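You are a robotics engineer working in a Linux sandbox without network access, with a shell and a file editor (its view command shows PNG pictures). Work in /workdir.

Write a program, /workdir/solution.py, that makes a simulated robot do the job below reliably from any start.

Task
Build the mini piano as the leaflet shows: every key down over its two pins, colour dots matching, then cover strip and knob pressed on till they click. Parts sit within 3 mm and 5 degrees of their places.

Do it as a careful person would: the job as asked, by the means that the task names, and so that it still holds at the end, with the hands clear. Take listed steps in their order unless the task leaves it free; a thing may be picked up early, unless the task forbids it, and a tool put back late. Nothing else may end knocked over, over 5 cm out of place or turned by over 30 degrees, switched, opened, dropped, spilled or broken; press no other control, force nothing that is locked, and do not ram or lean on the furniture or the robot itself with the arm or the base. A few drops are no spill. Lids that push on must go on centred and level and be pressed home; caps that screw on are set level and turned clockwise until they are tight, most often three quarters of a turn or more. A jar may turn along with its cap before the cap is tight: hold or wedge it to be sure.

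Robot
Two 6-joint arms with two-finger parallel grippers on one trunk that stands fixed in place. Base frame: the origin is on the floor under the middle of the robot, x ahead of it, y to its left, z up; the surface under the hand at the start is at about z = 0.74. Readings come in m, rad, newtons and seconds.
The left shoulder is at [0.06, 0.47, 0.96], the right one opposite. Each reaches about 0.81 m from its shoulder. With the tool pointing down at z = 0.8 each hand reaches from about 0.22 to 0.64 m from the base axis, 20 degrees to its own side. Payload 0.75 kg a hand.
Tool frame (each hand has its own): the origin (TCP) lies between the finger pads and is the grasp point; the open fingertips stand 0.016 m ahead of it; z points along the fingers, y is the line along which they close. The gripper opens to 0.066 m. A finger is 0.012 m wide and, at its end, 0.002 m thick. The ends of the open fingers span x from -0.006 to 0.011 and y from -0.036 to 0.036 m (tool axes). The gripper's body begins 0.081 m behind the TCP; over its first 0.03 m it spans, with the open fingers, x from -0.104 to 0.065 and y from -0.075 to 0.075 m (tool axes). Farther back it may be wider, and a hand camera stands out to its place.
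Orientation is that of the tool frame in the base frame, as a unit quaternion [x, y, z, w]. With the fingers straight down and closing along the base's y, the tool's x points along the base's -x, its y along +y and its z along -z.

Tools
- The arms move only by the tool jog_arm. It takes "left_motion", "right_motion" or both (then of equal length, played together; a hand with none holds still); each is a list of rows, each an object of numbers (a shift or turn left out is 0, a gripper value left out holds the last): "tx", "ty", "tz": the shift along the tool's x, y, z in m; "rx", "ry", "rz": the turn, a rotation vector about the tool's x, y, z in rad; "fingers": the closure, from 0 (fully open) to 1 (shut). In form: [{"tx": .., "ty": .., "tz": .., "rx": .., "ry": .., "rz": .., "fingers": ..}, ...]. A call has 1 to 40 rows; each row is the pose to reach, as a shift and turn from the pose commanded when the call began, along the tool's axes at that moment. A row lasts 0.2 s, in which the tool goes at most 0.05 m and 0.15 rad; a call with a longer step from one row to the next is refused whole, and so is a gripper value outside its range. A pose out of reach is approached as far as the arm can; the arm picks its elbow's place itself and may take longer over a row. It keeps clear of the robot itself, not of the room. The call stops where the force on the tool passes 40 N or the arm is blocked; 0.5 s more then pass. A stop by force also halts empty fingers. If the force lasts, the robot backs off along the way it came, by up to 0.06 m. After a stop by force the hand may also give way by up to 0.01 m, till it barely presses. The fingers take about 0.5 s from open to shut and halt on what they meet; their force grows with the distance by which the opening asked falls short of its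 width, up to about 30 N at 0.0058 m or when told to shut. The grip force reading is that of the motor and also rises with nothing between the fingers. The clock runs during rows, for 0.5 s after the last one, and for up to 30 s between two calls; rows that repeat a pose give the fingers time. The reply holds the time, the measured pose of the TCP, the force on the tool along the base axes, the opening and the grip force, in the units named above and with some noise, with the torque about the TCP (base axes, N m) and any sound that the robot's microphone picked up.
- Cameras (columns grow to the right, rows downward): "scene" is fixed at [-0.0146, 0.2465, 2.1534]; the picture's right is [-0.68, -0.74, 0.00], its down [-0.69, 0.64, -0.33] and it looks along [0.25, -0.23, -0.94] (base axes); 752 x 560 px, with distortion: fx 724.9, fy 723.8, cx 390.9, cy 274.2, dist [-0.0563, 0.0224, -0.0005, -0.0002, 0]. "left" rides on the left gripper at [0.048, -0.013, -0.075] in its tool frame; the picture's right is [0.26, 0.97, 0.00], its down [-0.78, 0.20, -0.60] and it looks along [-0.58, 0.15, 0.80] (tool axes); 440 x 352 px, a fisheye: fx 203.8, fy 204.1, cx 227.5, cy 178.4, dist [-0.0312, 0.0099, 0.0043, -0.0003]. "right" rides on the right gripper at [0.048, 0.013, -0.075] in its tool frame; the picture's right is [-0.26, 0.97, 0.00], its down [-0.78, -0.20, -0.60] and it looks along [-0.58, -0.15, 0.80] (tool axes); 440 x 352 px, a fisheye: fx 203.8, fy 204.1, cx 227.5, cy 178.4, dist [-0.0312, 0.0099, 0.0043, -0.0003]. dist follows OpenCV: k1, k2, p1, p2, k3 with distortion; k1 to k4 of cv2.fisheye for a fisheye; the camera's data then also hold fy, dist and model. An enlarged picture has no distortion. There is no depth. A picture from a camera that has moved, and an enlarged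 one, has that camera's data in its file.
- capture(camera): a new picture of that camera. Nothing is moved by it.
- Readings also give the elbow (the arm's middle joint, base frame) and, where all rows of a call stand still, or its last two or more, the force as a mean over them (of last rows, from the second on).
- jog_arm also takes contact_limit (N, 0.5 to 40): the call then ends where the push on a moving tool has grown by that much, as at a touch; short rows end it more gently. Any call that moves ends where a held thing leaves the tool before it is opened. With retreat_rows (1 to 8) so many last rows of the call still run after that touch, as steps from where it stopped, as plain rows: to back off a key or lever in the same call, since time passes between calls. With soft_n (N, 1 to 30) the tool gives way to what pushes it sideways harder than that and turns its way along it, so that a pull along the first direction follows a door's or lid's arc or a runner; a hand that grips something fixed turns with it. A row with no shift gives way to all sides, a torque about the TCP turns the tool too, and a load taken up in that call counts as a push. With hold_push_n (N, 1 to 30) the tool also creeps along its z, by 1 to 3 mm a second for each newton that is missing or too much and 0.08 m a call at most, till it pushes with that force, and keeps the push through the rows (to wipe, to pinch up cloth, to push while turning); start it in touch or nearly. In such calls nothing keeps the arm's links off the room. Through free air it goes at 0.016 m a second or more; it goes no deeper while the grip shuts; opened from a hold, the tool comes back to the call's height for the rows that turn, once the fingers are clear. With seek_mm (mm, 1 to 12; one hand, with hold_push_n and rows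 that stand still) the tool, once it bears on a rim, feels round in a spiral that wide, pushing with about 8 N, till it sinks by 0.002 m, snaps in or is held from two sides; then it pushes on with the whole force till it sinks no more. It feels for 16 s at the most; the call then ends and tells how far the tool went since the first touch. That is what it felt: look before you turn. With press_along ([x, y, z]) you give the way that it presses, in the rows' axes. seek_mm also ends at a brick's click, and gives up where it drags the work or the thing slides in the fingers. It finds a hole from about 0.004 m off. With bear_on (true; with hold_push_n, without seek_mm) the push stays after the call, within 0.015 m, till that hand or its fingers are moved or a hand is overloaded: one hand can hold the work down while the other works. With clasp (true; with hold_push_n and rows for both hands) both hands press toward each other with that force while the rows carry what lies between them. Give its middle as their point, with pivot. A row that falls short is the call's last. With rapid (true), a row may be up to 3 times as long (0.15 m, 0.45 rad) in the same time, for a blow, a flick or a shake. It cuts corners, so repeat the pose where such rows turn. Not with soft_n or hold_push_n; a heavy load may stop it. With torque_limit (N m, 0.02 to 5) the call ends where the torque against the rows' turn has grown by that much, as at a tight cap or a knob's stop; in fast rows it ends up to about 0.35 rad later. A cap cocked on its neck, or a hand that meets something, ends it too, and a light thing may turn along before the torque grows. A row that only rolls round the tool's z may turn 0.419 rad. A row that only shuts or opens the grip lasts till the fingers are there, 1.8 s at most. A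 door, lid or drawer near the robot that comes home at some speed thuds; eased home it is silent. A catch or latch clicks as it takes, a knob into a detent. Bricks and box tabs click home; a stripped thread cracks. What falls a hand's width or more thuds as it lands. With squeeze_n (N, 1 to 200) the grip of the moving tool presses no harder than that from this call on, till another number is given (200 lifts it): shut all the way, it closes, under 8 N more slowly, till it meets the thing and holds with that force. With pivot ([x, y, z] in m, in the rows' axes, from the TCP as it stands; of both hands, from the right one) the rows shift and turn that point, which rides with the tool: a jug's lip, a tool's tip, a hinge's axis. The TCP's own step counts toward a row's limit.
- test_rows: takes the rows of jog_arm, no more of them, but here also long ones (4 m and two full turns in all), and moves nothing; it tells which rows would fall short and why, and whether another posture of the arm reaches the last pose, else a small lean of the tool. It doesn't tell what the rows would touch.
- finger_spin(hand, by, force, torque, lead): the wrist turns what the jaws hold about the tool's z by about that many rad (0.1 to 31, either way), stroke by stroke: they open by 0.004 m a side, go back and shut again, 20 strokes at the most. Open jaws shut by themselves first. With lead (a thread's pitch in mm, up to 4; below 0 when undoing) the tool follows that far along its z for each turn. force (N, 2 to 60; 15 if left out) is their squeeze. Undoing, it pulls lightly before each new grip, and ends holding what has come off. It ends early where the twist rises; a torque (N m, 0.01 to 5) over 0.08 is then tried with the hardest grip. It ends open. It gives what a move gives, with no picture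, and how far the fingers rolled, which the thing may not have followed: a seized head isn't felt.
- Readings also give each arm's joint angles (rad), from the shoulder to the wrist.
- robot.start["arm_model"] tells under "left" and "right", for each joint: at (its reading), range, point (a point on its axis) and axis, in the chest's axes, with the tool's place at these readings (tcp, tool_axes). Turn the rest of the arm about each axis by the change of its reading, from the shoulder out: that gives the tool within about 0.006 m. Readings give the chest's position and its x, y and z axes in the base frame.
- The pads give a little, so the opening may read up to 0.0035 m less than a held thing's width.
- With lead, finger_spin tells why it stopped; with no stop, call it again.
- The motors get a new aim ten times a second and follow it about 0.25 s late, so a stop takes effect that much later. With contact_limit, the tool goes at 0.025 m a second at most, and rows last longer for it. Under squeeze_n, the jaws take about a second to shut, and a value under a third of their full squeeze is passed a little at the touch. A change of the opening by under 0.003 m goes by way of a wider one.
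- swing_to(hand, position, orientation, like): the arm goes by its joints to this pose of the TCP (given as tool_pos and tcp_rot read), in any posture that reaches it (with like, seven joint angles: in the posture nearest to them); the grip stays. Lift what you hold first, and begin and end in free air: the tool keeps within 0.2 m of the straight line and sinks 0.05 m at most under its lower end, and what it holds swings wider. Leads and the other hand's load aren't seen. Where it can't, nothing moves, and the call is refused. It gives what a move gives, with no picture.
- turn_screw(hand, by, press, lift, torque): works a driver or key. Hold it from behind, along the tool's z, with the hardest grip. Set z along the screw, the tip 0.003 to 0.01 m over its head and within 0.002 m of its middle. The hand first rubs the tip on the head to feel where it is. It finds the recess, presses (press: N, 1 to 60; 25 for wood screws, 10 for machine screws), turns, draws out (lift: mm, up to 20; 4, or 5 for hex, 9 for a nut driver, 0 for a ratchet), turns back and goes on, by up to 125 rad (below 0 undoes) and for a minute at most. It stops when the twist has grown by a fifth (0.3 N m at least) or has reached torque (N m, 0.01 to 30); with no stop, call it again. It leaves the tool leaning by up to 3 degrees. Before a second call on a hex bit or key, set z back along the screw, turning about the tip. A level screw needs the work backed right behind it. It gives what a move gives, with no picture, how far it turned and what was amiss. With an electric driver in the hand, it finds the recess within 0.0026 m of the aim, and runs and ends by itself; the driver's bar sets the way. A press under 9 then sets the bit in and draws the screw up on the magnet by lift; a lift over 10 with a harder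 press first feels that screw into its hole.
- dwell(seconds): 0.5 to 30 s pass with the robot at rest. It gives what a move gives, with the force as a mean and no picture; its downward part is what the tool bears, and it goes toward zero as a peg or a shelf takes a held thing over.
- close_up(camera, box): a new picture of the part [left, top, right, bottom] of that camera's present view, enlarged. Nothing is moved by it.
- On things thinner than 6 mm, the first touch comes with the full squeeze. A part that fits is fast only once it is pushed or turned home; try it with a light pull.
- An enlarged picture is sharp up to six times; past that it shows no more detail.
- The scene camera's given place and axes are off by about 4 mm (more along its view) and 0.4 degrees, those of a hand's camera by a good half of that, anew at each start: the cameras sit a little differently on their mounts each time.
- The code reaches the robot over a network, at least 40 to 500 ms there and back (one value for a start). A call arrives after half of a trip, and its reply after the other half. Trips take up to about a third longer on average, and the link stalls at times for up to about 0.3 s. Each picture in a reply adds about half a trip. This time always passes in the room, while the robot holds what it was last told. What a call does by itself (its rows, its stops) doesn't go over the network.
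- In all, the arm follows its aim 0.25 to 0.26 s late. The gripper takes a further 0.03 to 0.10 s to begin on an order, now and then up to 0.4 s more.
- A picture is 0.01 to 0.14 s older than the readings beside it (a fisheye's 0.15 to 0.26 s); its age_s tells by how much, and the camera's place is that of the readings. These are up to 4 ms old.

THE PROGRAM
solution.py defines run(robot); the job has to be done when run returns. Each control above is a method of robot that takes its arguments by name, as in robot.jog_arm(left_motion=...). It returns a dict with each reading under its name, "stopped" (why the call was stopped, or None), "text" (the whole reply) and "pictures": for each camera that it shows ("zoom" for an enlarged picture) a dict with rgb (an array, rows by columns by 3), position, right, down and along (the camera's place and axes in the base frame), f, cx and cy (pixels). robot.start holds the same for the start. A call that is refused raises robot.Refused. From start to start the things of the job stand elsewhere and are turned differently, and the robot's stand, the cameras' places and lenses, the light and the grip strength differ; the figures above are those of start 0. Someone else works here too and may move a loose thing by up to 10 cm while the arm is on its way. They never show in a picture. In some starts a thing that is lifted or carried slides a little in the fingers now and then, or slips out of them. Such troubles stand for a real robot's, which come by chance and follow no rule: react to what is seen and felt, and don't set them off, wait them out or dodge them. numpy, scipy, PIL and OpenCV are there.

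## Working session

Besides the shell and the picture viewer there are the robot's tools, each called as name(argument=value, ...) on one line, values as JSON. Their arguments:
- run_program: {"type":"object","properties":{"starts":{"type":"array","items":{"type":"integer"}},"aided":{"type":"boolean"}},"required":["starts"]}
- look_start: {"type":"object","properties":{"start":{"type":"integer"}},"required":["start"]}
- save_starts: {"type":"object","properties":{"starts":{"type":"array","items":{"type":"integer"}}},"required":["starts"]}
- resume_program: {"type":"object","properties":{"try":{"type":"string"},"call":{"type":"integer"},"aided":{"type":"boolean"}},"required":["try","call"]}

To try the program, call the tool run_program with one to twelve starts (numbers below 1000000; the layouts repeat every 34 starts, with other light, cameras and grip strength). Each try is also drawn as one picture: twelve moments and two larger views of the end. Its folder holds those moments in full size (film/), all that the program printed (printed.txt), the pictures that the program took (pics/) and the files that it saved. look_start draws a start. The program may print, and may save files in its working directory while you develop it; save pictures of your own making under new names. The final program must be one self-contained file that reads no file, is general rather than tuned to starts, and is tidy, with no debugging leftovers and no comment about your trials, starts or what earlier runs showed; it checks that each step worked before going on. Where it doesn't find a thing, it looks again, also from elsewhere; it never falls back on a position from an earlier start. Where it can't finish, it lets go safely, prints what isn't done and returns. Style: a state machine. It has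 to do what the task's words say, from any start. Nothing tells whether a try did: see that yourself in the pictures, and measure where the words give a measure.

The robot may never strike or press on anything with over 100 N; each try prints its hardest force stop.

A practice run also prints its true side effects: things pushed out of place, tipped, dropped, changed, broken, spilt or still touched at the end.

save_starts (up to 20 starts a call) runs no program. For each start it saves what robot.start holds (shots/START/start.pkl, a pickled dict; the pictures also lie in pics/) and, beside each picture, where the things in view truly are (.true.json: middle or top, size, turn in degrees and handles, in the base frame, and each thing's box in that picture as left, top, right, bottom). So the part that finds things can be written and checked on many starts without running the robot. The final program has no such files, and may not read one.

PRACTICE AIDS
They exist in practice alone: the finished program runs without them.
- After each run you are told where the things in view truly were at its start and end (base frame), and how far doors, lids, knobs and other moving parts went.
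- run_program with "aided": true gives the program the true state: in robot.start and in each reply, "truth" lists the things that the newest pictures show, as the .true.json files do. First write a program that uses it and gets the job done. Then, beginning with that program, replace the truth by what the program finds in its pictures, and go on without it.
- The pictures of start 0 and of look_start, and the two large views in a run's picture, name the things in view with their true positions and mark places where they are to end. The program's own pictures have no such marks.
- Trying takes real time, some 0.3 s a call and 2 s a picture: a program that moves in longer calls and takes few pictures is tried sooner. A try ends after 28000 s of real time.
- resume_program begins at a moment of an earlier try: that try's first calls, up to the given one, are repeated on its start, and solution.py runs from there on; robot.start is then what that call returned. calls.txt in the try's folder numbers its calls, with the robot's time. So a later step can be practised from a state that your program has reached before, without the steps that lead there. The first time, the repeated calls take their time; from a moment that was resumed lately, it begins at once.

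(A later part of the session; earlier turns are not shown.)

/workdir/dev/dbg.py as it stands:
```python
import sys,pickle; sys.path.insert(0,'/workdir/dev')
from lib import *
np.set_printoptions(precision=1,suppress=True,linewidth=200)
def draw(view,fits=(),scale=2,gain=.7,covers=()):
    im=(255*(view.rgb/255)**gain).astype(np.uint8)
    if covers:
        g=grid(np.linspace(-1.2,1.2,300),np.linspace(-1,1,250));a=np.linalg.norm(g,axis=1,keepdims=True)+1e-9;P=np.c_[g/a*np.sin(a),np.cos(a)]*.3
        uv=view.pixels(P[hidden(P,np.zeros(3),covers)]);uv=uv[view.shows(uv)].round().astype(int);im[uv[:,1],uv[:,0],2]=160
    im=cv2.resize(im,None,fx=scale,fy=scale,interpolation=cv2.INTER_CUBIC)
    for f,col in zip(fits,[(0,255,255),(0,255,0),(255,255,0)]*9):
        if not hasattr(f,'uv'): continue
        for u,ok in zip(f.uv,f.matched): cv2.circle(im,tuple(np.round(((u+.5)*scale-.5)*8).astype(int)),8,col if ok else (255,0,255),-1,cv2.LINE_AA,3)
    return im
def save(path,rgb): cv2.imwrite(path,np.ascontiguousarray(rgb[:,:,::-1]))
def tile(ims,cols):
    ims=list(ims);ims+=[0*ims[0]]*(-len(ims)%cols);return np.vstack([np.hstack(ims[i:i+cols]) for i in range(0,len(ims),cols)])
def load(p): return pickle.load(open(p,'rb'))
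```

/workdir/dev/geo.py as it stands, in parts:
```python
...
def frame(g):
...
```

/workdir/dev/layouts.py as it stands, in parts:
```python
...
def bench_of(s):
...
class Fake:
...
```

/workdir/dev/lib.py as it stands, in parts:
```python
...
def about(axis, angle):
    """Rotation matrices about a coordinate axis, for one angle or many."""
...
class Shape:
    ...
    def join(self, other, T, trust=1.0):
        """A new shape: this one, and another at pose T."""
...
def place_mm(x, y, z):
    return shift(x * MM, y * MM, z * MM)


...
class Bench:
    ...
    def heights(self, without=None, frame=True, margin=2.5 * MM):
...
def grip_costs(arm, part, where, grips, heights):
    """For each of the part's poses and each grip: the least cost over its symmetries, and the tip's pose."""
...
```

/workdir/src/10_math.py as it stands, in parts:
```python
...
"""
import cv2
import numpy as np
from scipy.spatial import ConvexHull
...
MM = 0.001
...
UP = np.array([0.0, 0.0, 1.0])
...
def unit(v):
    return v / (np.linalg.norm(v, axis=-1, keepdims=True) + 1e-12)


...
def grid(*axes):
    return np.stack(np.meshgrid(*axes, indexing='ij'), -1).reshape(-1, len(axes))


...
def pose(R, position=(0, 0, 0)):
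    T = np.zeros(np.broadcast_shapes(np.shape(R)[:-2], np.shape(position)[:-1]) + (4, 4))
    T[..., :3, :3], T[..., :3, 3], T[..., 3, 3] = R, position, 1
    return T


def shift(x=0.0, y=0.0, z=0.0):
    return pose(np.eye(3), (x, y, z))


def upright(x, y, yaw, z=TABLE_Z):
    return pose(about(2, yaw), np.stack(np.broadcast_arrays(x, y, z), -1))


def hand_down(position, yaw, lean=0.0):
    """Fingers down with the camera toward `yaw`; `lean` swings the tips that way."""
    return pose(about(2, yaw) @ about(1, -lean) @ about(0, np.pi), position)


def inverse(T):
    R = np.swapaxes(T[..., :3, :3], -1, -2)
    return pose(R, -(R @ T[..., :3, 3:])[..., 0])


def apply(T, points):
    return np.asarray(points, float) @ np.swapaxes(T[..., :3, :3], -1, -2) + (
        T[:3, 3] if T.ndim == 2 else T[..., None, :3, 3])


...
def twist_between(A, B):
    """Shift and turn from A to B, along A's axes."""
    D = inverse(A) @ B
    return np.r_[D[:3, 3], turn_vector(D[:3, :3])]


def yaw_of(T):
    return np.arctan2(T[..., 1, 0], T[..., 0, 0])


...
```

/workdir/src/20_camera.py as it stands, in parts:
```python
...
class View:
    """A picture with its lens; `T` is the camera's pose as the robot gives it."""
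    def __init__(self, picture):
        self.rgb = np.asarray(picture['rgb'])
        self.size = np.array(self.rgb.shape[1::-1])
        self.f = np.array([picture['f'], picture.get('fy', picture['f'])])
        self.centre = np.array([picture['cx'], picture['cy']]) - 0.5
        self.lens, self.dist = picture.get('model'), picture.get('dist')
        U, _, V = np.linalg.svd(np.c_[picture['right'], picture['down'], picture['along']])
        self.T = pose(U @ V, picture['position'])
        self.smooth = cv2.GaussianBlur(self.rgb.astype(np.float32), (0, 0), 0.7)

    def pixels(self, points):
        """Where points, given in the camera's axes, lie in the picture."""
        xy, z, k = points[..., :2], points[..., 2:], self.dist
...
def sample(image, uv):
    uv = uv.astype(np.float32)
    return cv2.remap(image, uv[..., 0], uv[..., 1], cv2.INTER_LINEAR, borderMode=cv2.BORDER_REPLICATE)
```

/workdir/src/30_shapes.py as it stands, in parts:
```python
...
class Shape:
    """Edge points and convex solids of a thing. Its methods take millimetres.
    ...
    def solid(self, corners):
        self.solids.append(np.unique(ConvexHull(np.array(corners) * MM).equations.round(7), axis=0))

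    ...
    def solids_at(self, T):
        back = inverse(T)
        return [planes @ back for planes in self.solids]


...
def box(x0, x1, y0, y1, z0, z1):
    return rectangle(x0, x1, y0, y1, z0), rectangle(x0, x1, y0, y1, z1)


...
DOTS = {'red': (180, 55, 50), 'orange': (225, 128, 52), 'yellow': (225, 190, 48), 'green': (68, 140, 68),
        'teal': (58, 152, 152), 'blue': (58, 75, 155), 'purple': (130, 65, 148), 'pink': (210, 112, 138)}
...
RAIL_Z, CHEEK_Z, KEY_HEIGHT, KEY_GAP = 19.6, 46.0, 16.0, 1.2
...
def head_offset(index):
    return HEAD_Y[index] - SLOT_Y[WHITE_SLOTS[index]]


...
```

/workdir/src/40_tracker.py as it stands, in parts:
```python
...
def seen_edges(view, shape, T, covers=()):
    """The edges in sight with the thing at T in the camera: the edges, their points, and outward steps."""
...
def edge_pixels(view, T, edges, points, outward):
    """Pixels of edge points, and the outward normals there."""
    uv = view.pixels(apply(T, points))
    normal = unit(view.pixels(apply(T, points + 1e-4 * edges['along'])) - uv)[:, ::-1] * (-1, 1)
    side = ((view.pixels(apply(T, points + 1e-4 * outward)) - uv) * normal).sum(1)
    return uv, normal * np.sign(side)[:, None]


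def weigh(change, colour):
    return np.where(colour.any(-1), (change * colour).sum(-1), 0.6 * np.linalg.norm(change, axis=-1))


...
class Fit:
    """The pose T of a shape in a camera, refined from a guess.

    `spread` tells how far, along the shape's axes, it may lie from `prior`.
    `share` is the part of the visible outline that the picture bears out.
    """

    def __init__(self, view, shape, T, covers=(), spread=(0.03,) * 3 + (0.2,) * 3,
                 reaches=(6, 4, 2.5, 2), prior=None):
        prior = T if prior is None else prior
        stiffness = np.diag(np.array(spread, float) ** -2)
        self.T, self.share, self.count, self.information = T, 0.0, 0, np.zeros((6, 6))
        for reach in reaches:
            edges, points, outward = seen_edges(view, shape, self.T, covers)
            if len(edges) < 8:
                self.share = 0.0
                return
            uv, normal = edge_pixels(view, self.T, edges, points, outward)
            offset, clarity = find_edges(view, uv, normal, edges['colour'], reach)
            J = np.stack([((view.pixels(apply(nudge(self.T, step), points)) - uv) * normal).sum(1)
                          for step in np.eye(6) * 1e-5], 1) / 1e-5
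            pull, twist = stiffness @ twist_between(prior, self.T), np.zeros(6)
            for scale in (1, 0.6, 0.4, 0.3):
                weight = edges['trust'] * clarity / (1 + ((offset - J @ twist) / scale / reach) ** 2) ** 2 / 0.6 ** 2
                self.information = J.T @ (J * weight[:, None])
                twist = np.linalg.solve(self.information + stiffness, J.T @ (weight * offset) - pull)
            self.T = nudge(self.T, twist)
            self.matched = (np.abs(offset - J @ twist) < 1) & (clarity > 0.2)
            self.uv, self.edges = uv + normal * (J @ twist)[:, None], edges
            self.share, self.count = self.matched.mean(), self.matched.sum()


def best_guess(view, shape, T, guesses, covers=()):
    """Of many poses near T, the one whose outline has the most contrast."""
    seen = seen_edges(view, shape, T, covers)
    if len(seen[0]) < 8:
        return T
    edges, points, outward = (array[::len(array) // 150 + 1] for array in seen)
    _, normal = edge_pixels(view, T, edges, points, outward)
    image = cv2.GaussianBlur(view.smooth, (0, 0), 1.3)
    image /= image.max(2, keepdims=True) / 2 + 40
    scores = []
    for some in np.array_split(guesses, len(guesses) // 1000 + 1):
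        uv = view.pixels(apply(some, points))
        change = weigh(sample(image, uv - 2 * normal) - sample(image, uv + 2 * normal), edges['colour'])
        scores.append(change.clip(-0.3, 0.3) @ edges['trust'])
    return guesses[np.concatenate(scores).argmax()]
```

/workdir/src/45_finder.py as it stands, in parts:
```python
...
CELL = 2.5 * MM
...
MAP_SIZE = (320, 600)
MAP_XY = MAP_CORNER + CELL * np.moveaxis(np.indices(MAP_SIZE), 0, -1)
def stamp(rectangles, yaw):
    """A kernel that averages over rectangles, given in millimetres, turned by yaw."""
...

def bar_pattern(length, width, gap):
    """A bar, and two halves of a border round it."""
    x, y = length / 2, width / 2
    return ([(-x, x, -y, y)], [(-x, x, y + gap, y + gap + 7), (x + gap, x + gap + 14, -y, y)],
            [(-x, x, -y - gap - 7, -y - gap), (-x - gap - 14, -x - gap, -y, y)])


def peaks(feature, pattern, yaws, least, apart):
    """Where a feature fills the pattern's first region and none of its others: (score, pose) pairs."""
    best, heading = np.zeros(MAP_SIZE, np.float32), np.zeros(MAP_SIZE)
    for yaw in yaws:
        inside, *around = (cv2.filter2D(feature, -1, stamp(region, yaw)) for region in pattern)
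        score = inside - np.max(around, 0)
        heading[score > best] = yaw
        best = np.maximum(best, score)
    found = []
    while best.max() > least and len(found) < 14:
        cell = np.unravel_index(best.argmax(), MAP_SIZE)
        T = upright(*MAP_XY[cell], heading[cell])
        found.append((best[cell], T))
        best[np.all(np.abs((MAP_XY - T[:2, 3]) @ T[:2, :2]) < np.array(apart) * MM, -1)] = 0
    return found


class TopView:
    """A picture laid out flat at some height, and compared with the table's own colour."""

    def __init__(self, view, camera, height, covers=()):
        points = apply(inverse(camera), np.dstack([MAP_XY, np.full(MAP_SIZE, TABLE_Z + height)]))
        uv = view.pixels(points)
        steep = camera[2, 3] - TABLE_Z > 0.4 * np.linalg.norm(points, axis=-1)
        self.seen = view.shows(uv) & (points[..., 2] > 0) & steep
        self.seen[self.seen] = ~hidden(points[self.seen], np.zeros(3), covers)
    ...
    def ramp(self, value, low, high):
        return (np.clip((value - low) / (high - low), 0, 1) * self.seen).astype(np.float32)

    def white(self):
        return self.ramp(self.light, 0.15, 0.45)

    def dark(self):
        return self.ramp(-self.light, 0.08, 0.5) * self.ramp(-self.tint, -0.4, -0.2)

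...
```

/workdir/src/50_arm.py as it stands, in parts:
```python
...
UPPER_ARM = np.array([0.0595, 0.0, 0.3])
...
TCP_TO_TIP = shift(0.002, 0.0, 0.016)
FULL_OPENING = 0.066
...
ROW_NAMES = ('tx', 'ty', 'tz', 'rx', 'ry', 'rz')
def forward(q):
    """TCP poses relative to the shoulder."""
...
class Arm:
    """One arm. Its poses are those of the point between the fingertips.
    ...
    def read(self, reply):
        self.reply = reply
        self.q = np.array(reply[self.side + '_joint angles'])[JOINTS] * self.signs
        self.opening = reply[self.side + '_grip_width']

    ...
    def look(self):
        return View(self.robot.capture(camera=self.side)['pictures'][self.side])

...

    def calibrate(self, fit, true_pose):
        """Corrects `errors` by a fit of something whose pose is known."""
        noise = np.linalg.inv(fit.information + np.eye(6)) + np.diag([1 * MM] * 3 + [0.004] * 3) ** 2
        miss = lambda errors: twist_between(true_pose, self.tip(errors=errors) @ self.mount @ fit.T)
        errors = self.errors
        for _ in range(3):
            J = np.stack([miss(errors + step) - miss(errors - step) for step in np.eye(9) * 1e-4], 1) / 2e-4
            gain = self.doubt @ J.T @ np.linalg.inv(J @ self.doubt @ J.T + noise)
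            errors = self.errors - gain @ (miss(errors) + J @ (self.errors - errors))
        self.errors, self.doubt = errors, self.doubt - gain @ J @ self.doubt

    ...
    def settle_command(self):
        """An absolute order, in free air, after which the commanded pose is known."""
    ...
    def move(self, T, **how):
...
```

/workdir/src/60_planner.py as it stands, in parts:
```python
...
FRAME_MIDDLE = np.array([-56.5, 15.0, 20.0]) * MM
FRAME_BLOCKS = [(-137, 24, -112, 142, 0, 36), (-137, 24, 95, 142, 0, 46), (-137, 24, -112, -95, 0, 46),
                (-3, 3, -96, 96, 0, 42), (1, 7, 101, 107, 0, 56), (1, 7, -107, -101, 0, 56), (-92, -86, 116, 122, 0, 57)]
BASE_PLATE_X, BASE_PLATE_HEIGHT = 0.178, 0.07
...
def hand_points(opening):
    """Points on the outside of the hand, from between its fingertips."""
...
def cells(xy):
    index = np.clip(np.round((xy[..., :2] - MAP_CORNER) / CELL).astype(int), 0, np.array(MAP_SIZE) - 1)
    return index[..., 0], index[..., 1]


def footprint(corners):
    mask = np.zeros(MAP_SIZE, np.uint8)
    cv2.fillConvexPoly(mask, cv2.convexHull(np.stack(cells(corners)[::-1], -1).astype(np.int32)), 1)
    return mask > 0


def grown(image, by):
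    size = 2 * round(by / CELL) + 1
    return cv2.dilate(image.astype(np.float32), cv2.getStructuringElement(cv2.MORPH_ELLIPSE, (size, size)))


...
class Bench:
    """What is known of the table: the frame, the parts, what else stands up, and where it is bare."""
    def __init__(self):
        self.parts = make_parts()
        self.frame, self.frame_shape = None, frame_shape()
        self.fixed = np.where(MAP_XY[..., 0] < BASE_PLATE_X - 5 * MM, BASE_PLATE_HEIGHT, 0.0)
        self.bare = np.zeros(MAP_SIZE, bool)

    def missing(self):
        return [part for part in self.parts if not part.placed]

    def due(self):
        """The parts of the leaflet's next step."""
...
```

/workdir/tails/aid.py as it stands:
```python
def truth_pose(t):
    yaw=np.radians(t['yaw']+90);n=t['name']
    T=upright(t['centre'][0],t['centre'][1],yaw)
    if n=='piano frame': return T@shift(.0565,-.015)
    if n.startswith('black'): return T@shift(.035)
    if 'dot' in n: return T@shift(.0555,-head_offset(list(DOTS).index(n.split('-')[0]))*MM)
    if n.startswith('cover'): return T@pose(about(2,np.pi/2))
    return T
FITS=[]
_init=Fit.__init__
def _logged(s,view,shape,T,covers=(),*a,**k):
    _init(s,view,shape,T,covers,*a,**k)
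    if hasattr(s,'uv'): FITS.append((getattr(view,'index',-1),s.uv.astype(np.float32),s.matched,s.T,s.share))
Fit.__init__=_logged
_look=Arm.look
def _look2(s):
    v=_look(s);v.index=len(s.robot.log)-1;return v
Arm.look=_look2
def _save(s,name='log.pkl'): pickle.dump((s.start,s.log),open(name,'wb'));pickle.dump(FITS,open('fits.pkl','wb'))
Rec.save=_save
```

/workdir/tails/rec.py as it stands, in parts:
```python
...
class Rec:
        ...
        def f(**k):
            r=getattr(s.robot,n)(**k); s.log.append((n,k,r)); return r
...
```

View /workdir/tmp/a.png

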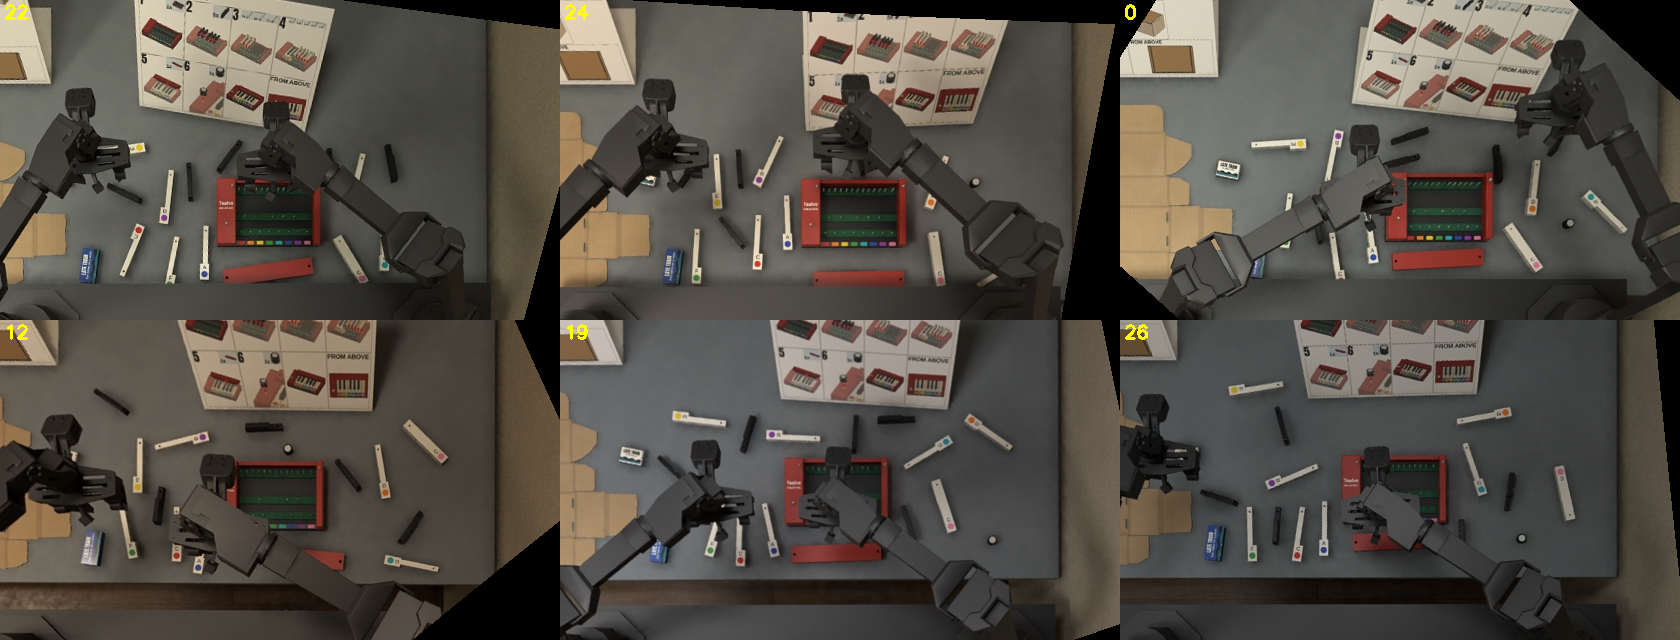

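```bash
cd /workdir && cat > tmp/plan4.py <<'E'
import sys,time; sys.path.insert(0,'/workdir/dev')
from layouts import *
for s in range(34):
    B=bench_of(s);R=Fake(load('shots/%d/start.pkl'%s));arms=[Arm(R,'left'),Arm(R,'right')];out=[]
    for p in B.parts:
        if p.pose is None: p.placed=True;continue
        H=B.heights(p);c=[grip_costs(a,p,p.pose,p.spare_grips,H)[0] for a in arms];n=sum(np.isfinite(x).sum() for x in c)
        if n<2:
            o=p.name[:3]+':'
            off=abs(p.spare_grips[:,0,3]-p.middle[0])*1e3
            for skews in ([0],[-.25,.25],[-.45,.45]):
                for roll in np.arange(0,.7,.07):
                    ok=0
                    for r in (roll,-roll):
                        for k in skews:
                            G=p.spare_grips.copy();G[:,:3,:3]=about(2,k)@about(0,r)@G[:,:3,:3];G[:,2,3]+=roll*.004
                            ok=ok|sum(np.isfinite(grip_costs(a,p,p.pose,G,H)[0]) for a in arms)
                    if np.sum(ok>0)>=2: o+=' r%.2f(o%.0f l%.1f)'%(roll,off[ok>0].min(),abs(p.spare_grips[ok>0,0,2]).min());break
                else: o+=' NONE'
            out.append(o)
        p.placed=True
    if out: print(s,' | '.join(out))
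E
python3 tmp/plan4.py
```

```text
3 bla: r0.35(o25 l0.5) r0.42(o25 l0.5) r0.42(o40 l0.4)
4 bla: r0.21(o25 l0.3) r0.00(o40 l0.6) r0.00(o7 l0.4)
5 bla: r0.07(o40 l0.7) r0.00(o25 l0.6) r0.00(o10 l0.5)
6 bla: r0.21(o7 l0.1) r0.07(o7 l0.4) r0.00(o7 l0.4) | yel: r0.42(o10 l0.1) r0.35(o10 l0.3) r0.21(o10 l0.5)
7 bla: r0.42(o25 l0.1) r0.35(o7 l0.3) r0.21(o7 l0.5)
8 bla: r0.28(o7 l0.1) r0.21(o7 l0.1) r0.07(o7 l0.5)
9 bla: r0.35(o7 l0.3) r0.14(o10 l0.5) r0.07(o10 l0.5) | ora: r0.14(o10 l0.1) r0.00(o10 l0.5) r0.00(o10 l0.3)
12 bla: r0.21(o7 l0.1) r0.00(o25 l0.6) r0.00(o7 l0.4) | bla: r0.35(o25 l0.4) r0.14(o40 l0.6) r0.00(o7 l0.6)
15 bla: r0.35(o7 l0.1) r0.28(o7 l0.4) r0.14(o40 l0.6)
17 bla: r0.42(o7 l0.1) r0.35(o7 l0.3) r0.28(o7 l0.4) | yel: r0.28(o10 l0.1) r0.14(o10 l0.4) r0.00(o10 l0.5)
18 bla: r0.14(o7 l0.1) r0.00(o7 l0.4) r0.00(o7 l0.3)
19 bla: r0.07(o25 l0.3) r0.00(o7 l0.3) r0.00(o7 l0.3) | yel: r0.14(o10 l0.1) r0.00(o10 l0.4) r0.00(o10 l0.3) | pur: r0.21(o60 l0.4) r0.00(o39 l0.6) r0.00(o10 l0.5)
21 bla: r0.07(o40 l0.5) r0.00(o7 l0.5) r0.00(o7 l0.4)
22 cov: r0.07(o60 l0.3) r0.00(o30 l0.4) r0.00(o0 l0.3)
23 pur: r0.21(o35 l0.3) r0.00(o35 l0.6) r0.00(o10 l0.4)
24 cov: NONE NONE NONE
25 bla: r0.21(o25 l0.3) r0.00(o25 l0.6) r0.00(o7 l0.4) | bla: r0.28(o25 l0.4) r0.14(o10 l0.5) r0.00(o7 l0.6)
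26 ora: r0.07(o10 l0.1) r0.00(o10 l0.3) r0.00(o10 l0.1) | yel: r0.28(o60 l0.4) r0.14(o10 l0.5) r0.00(o10 l0.5)
30 ora: r0.07(o10 l0.1) r0.00(o10 l0.3) r0.00(o10 l0.1)
```

```bash
cd /workdir
python3 - <<'E'
p='/workdir/src/40_tracker.py';s=open(p).read()
a=s.index("def best_guess")
s=s[:a]+'''def likely_poses(view, shape, T, ranges, covers, pivot):
    """Of the poses within `ranges` of T, the few unlike ones whose outline has the most contrast."""
    seen = seen_edges(view, shape, T, covers)
    if len(seen[0]) < 8:
        return [T]
    edges, points, outward = (array[::len(array) // 130 + 1] for array in seen)
    uv, normal = edge_pixels(view, T, edges, points, outward)
    pivot = shift(*(points.mean(0) if pivot is None else pivot))
    moved = lambda twists: (T @ pivot @ pose(Rotation.from_rotvec(twists[:, 3:]).as_matrix(), twists[:, :3])
                            @ inverse(pivot))
    travel = np.linalg.norm(view.pixels(apply(moved(np.eye(6) * 1e-4), points)) - uv, axis=-1).mean(1) / 1e-4
    counts = np.array(ranges) * travel / 2.6
    while np.prod(2 * np.ceil(counts) + 1) > 20000:
        counts *= 0.93
    guesses = moved(grid(*[np.arange(-n, n + 1) * limit / max(n, 1) for n, limit in zip(np.ceil(counts), ranges)]))
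    scores = []
    for some in np.array_split(guesses.astype(np.float32), len(guesses) // 1000 + 1):
        uv = view.pixels(apply(some, points))
        change = weigh(sample(view.evened, uv - 2 * normal) - sample(view.evened, uv + 2 * normal), edges['colour'])
        scores.append(change.clip(-0.3, 0.3) @ edges['trust'])
    ranked, likely = guesses[np.argsort(-np.concatenate(scores))[:300]], []
    while len(ranked) and len(likely) < 3:
        likely.append(ranked[0])
        uv = view.pixels(apply(ranked, points))
        ranked = ranked[np.linalg.norm(uv - uv[0], axis=-1).mean(1) > 3.5]
    return likely


def best_of(fits):
    return max(fits, key=lambda fit: fit.merit)


def search(view, shape, T, ranges, spread, covers=(), pivot=None, reaches=(4, 2.5, 2)):
    """The best fit within `ranges` of T: shifts along the shape's axes, then turns about `pivot`."""
    return best_of(Fit(view, shape, guess, spread, covers, reaches)
                   for guess in likely_poses(view, shape, T, ranges, covers, pivot))
'''
s=s.replace('''    def __init__(self, view, shape, T, covers=(), spread=(0.03,) * 3 + (0.2,) * 3,
                 reaches=(6, 4, 2.5, 2), prior=None):
        prior = T if prior is None else prior
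        stiffness = np.diag(np.array(spread, float) ** -2)
        self.T, self.share, self.count, self.information = T, 0.0, 0, np.zeros((6, 6))
''','''    def __init__(self, view, shape, T, spread, covers=(), reaches=(4, 2.5, 2)):
        stiffness = np.diag(np.array(spread, float) ** -2)
        self.T, self.share, self.merit, self.information = T, 0.0, 0.0, np.zeros((6, 6))
''').replace("twist_between(prior, self.T)","twist_between(T, self.T)").replace("may lie from `prior`.","may lie from the guess.")
s=s.replace("                self.share = 0.0\n","                self.share = self.merit = 0.0\n")
s=s.replace("            self.share, self.count = self.matched.mean(), self.matched.sum()\n","            self.share = np.average(self.matched, weights=edges['trust'])\n            self.merit = self.share ** 2 * edges['trust'].sum()\n")
open(p,'w').write(s)
p='/workdir/src/20_camera.py';s=open(p).read()
s=s.replace("(0, 0), 0.7)\n","(0, 0), 0.7)\n        blurred = cv2.GaussianBlur(self.smooth, (0, 0), 1.3)\n        self.evened = blurred / (blurred.max(2, keepdims=True) / 2 + 40)\n")
open(p,'w').write(s)
p='/workdir/src/45_finder.py';s=open(p).read()
a=s.index("def bar_pattern");b=s.index("class TopView")
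s=s[:a]+'''def bar_pattern(length, width, gap):
    """A bar, and the four sides of a border round it."""
    x, y = length / 2, width / 2
    return ([(-x, x, -y, y)], [(-x, x, y + gap, y + gap + 7)], [(-x, x, -y - gap - 7, -y - gap)],
            [(x + gap, x + gap + 10, -y, y)], [(-x - gap - 10, -x - gap, -y, y)])


def peaks(feature, pattern, yaws, least, apart):
    """Poses, best first, at which a feature fills the pattern's first region and none of its others."""
    best, heading = np.zeros(MAP_SIZE, np.float32), np.zeros(MAP_SIZE)
    for yaw in yaws:
        inside, *around = (cv2.filter2D(feature, -1, stamp(region, yaw)) for region in pattern)
        score = inside - np.max(around, 0) / 2 - np.mean(around, 0)
        heading[score > best] = yaw
        best = np.maximum(best, score)
    while best.max() > least:
        cell = np.unravel_index(best.argmax(), MAP_SIZE)
        T = upright(*MAP_XY[cell], heading[cell])
        yield T
        best[np.all(np.abs((MAP_XY - T[:2, 3]) @ T[:2, :2]) < np.array(apart) * MM, -1)] = 0


'''+s[b:]
s+='''

def read_dot(view, bar):
    """Which key a white bar in the camera is, and where its dot lies along the bar's axes."""
    patch = grid(np.arange(-76, 77, 1.5), np.arange(-13.5, 14, 1.5), [KEY_HEIGHT]) * MM
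    rgb = sample(view.smooth, view.pixels(apply(bar, patch))[None])[0]
    rgb /= np.median(rgb[np.argsort(-rgb.min(1))[:300]], 0) + 1
    chroma = rgb - rgb.mean(1, keepdims=True)
    vivid = np.argsort(-np.linalg.norm(chroma, axis=1))[:45]
    colour = np.median(rgb[vivid], 0)
    dots = np.array(list(DOTS.values())) / KEY_WHITE
    hue = unit(dots - dots.mean(1, keepdims=True)) - unit(colour - colour.mean())
    unlike = np.linalg.norm(hue, axis=1) + 0.5 * np.linalg.norm(dots - colour, axis=1)
    index = unlike.argmin() if np.ptp(colour) > 0.15 else None
    read_dot.last = colour, unlike
    return index, np.median(patch[vivid], 0)
'''
open(p,'w').write(s)
p='/workdir/src/30_shapes.py';s=open(p).read()
s=s.replace("HUES = ","KEY_WHITE = np.array([232, 226, 212])\nHUES = ")
open(p,'w').write(s)
p='/workdir/src/50_arm.py';s=open(p).read()
s=s.replace('''    def calibrate(self''','''    def link_solids(self):
        """Solids that hold the whole arm."""
        upper = about(2, self.q[0]) @ about(1, self.q[1])
        elbow, tip = upper @ UPPER_ARM, inverse(self.shoulder) @ self.tip()
        wrist, cube = apply(tip, (0, 0, -0.21)), grid(*[(-0.055, 0.055)] * 3)
        shape = Shape()
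        for a, b in ((-0.12 * UP, 0 * UP), (0 * UP, elbow), (elbow, wrist)):
            shape.solid(np.r_[a + cube, b + cube] / MM)
        shape.solid(apply(tip, hand_points(FULL_OPENING) * 1.1) / MM)
        return shape.solids_at(self.shoulder)

    def calibrate(self''')
open(p,'w').write(s)
E
cat > src/65_survey.py <<'E'
# ---------------------------------------------------------------- taking stock of the table

HALF_TURNS = np.arange(24) * np.pi / 24
FRAME_PATTERN = ([(-78, 78, 81, 126), (-78, 78, -126, -111), (72, 80, -110, 80)], [(-55, 30, -95, 65)],
                 [(-78, 78, 140, 150), (-78, 78, -150, -140), (94, 104, -120, 120)])
ON_TABLE = (0.005, 0.005, 0.001, 0.004, 0.004, 0.05)
FLIP = pose(about(2, np.pi))


def level(T):
    return upright(*T[:2, 3], yaw_of(T))


class Survey:
    """Finds things in one picture. `enlarge`, if given, makes a closer picture of a box of it."""

    def __init__(self, bench, view, camera, covers, enlarge=None):
        self.bench, self.view, self.camera, self.covers, self.enlarge = bench, view, camera, covers, enlarge
        self.top = TopView(view, camera, 15 * MM, covers)

    def closer(self, point):
        """The best picture to be had of a point, and that camera's pose."""
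        if self.enlarge is None:
            return self.view, self.camera
        local = apply(inverse(self.camera), point)
        half = np.array([0.26, 0.195]) * self.view.f[0] / np.linalg.norm(local)
        middle = np.clip(self.view.pixels(local), half, self.view.size - 1 - half)
        view = self.enlarge(np.r_[middle - half, middle + half].round().astype(int).tolist())
        return view, view.T

    def measure(self, view, camera, shape, poses, span=12 * MM):
        """The share and the pose of the best fit near any of the poses."""
        to_here = inverse(self.camera) @ camera
        covers = [planes @ to_here for planes in self.covers]
        fit = best_of(search(view, shape, inverse(camera) @ T, (span, span, 0, 0, 0, 0.1), ON_TABLE, covers)
                      for T in poses)
        return fit.share, level(camera @ fit.T)

    def find_frame(self):
        red = TopView(self.view, self.camera, 40 * MM, self.covers).red()
        for spot in islice(peaks(red, FRAME_PATTERN, np.arange(48) * np.pi / 24, 0.25, (100, 100)), 3):
            share, T = self.measure(*self.closer(spot[:3, 3]), self.bench.frame_shape,
                                    [spot @ shift(*-FRAME_MIDDLE[:2])], 0.015)
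            if share > 0.45:
                self.bench.frame = T
                return True
        return False

    def map_surroundings(self):
        """Enters the walls round the table, and the leaflet that leans back on it."""
        top, bench = self.top, self.bench
        disc = lambda size: cv2.getStructuringElement(cv2.MORPH_ELLIPSE, (round(size / CELL) | 1,) * 2)
        bare = cv2.morphologyEx((top.bare & (MAP_XY[..., 0] > 0.25)).astype(np.uint8), cv2.MORPH_OPEN, disc(0.02))
        count, labels = cv2.connectedComponents(bare)
        near = np.linalg.norm(MAP_XY - bench.frame[:2, 3], axis=-1) < 0.35
        table = MAP_XY[np.isin(labels, np.nonzero(np.bincount(labels[near & (bare > 0)], minlength=count) > 500))]
        walls = (MAP_XY < (0, table[:, 1].min())).any(-1) | (MAP_XY > table.max(0) + (0, 0.2)).any(-1)
        paper = ((top.light > 0.3) & (top.tint < 0.25) & top.seen & ~walls).astype(np.uint8)
        paper = cv2.morphologyEx(paper, cv2.MORPH_OPEN, disc(0.004))
        paper = cv2.morphologyEx(cv2.morphologyEx(paper, cv2.MORPH_CLOSE, disc(0.02)) | (~top.bare & (grown(paper, 0.04) > 0) & top.seen),
                                 cv2.MORPH_OPEN, disc(0.1))
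        paper[grown(footprint(bench.frame_corners()), 0.04) > 0] = 0
        slope = np.minimum(0.26, 1.6 * CELL * np.cumsum(paper, 0)) * paper
        bench.fixed = np.maximum(bench.fixed, np.maximum(walls * 1.0, slope))

    def candidates(self, feature, pattern, yaws, least, apart, most):
        """Likely spots that lie in the open, and not where a part is already known to be."""
        bench = self.bench
        shut = (bench.fixed > BASE_PLATE_HEIGHT) | footprint(bench.frame_corners())
        border = grid(np.linspace(-1, 1, 9), (-1, 1), [0]) * (pattern[0][0][1], pattern[1][0][3], 0) * MM
        for spot in islice(peaks(feature * ~shut, pattern, yaws, least, apart), 3 * most):
            known = [apply(part.pose, part.middle) for part in bench.missing() if part.pose is not None]
            if (self.top.bare[cells(apply(spot, border))].mean() > 0.35
                    and all(np.hypot(*(point - spot[:3, 3])[:2]) > 0.022 for point in known + bench.false_spots)):
                yield spot

    def find_white_keys(self, wanted):
        top = self.top
        feature = np.maximum(top.white() * top.ramp(-top.tint, -0.4, -0.25), top.ramp(top.tint, 0.2, 0.4) * (1 - top.red()))
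        found = []
        for spot in self.candidates(feature, bar_pattern(126, 11, 14), HALF_TURNS, 0.4, (100, 16), 8):
            view, camera = self.closer(spot[:3, 3])
            index, dot = read_dot(view, inverse(camera) @ spot)
            for key in [key for key in wanted if key.index == index]:
                T = spot @ shift(*dot[:2]) @ (FLIP if dot[0] > 0 else np.eye(4)) @ place_mm(109, -head_offset(index), 0)
                found.append((*self.measure(view, camera, key.shape, [T], 6 * MM), key))
        for share, T, key in sorted(found, key=lambda item: item[0]):
            if share > 0.55:
                key.pose = T

    def find_alike(self, wanted, feature, pattern, yaws, least, apart, poses, least_share):
        """Gives the best places found to parts of one kind, from left to right."""
        part, found = wanted[0], []
        for spot in self.candidates(feature, pattern, yaws, least, apart, len(wanted) + 1):
            found.append(self.measure(*self.closer(spot[:3, 3]), part.shape,
                                      [spot @ turn @ shift(*-part.middle[:2]) for turn in poses]))
        found = sorted((item for item in found if item[0] > least_share), key=lambda item: -item[0])[:len(wanted)]
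        for part, (_, T) in zip(wanted, sorted(found, key=lambda item: -item[1][1, 3])):
            part.pose = T

    def find_parts(self):
        top, same = self.top, [np.eye(4)]
        self.bench.bare[top.seen] = top.bare[top.seen]
        unknown = lambda kind: [part for part in self.bench.missing() if isinstance(part, kind) and part.pose is None]
        if unknown(WhiteKey):
            self.find_white_keys(unknown(WhiteKey))
        if unknown(Cover):
            self.find_alike(unknown(Cover), top.red(), bar_pattern(216, 30, 14), HALF_TURNS, 0.3, (150, 40), same, 0.5)
        if unknown(Knob):
            self.find_alike(unknown(Knob), top.white(), bar_pattern(9, 9, 8), [0], 0.3, (20, 20), same, 0.55)
        if unknown(BlackKey):
            self.find_alike(unknown(BlackKey), top.dark(), bar_pattern(88, 12, 14), HALF_TURNS, 0.12, (75, 20),
                            same + [FLIP], 0.5)
E
python3 - <<'E'
p='/workdir/src/60_planner.py';s=open(p).read()
s=s.replace('''        self.bare = np.zeros(MAP_SIZE, bool)
''','''        self.bare = np.zeros(MAP_SIZE, bool)
        self.false_spots = []

    def frame_corners(self):
        return apply(self.frame, np.array(sum(box(*FRAME_BLOCKS[0]), [])) * MM)
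''')
open(p,'w').write(s)
p='/workdir/src/10_math.py';s=open(p).read()
s=s.replace('import cv2\n','from itertools import islice\n\nimport cv2\n');open(p,'w').write(s)
E
cat > tails/c1.py <<'E'
def test(robot):
    A=Arm(robot,'right');L=Arm(robot,'left');A.settle_command();L.settle_command()
    L.move(hand_down((.3,.48,1.0),np.pi),exact=False);A.move(hand_down((.3,-.48,1.0),np.pi),exact=False)
    v=View(robot.capture(camera='scene')['pictures']['scene']);B=Bench()
    cov=[p@v.T for a in (A,L) for p in a.link_solids()]
    S=Survey(B,v,v.T,cov,lambda box:View(robot.close_up(camera='scene',box=box)['pictures']['zoom']))
    A.look();L.look()
    if S.find_frame(): S.map_surroundings();S.find_parts()
    print('missing',[p.name for p in B.parts if p.pose is None])
    if B.frame[0,3]>.44: return
    A.move(hand_down((.27,-.3,.95),np.pi/2))
    for name,yaw,roll in (('y+',np.pi/2,0),('y-',-np.pi/2,0),('y+r',np.pi/2,.3),('x-',np.pi,0)):
        for op in (.056,0):
            out=[]
            for x in np.arange(.25,.15,-.01):
                T=hand_down((x,-.15,.752),yaw);T[:3,:3]=about(1,roll)@T[:3,:3];rows=[dict(zip(ROW_NAMES,twist_between(A.shoulder@forward(A.command),U@inverse(TCP_TO_TIP)).tolist()),fingers=1-op/.066) for U in (shift(z=.1)@T,T)]
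                out.append(robot.test_rows(right_motion=rows)['text'])
                if out[-1]!=out[0]: break
            open('probe.txt','a').write('%s %s %.2f %s\n'%(name,op,x,out[-1][:400]))
    A.move(hand_down((.33,-.3,.86),np.pi,.4));A.look();A.move(hand_down((.36,-.3,.84),.2,-.5));A.look();A.move(hand_down((.33,-.3,.95),.2,0))
E
python3 build.py tails/rec.py tails/c1.py && cat > tmp/det2.py <<'E'
import sys,time; sys.path.insert(0,'/workdir/dev')
from layouts import *
for s in (17,25):
    st=load('shots/%d/start.pkl'%s);R=Fake(st);arms=[Arm(R,'left'),Arm(R,'right')];v=View(st['pictures']['scene']);B=Bench();t0=time.time()
    S=Survey(B,v,v.T,[p@v.T for a in arms for p in a.link_solids()]);ok=S.find_frame();Tr=bench_of(s)
    if not ok: B.frame=Tr.frame
    S.map_surroundings();S.find_parts()
    print(s,ok,[(p.name[:3],None if p.pose is None else min([np.abs(apply(p.pose,p.corners)-apply(q.pose,p.corners)).max()*1e3 for q in Tr.parts if q.name==p.name and q.pose is not None]+[999]).__round__()) for p in B.parts],time.time()-t0)
E
python3 tmp/det2.py
```

```text
17 True [('bla', 8), ('bla', 7), ('bla', 7), ('bla', 327), ('bla', 6), ('red', 7), ('ora', 6), ('yel', 8), ('gre', 7), ('tea', None), ('blu', 7), ('pur', 7), ('pin', None), ('cov', None), ('kno', 8)] 23.30196452140808
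25 False [('bla', 267), ('bla', 3), ('bla', 3), ('bla', 130), ('bla', 266), ('red', 3), ('ora', 3), ('yel', 4), ('gre', 3), ('tea', 3), ('blu', 2), ('pur', 3), ('pin', 3), ('cov', None), ('kno', None)] 23.948684453964233
```

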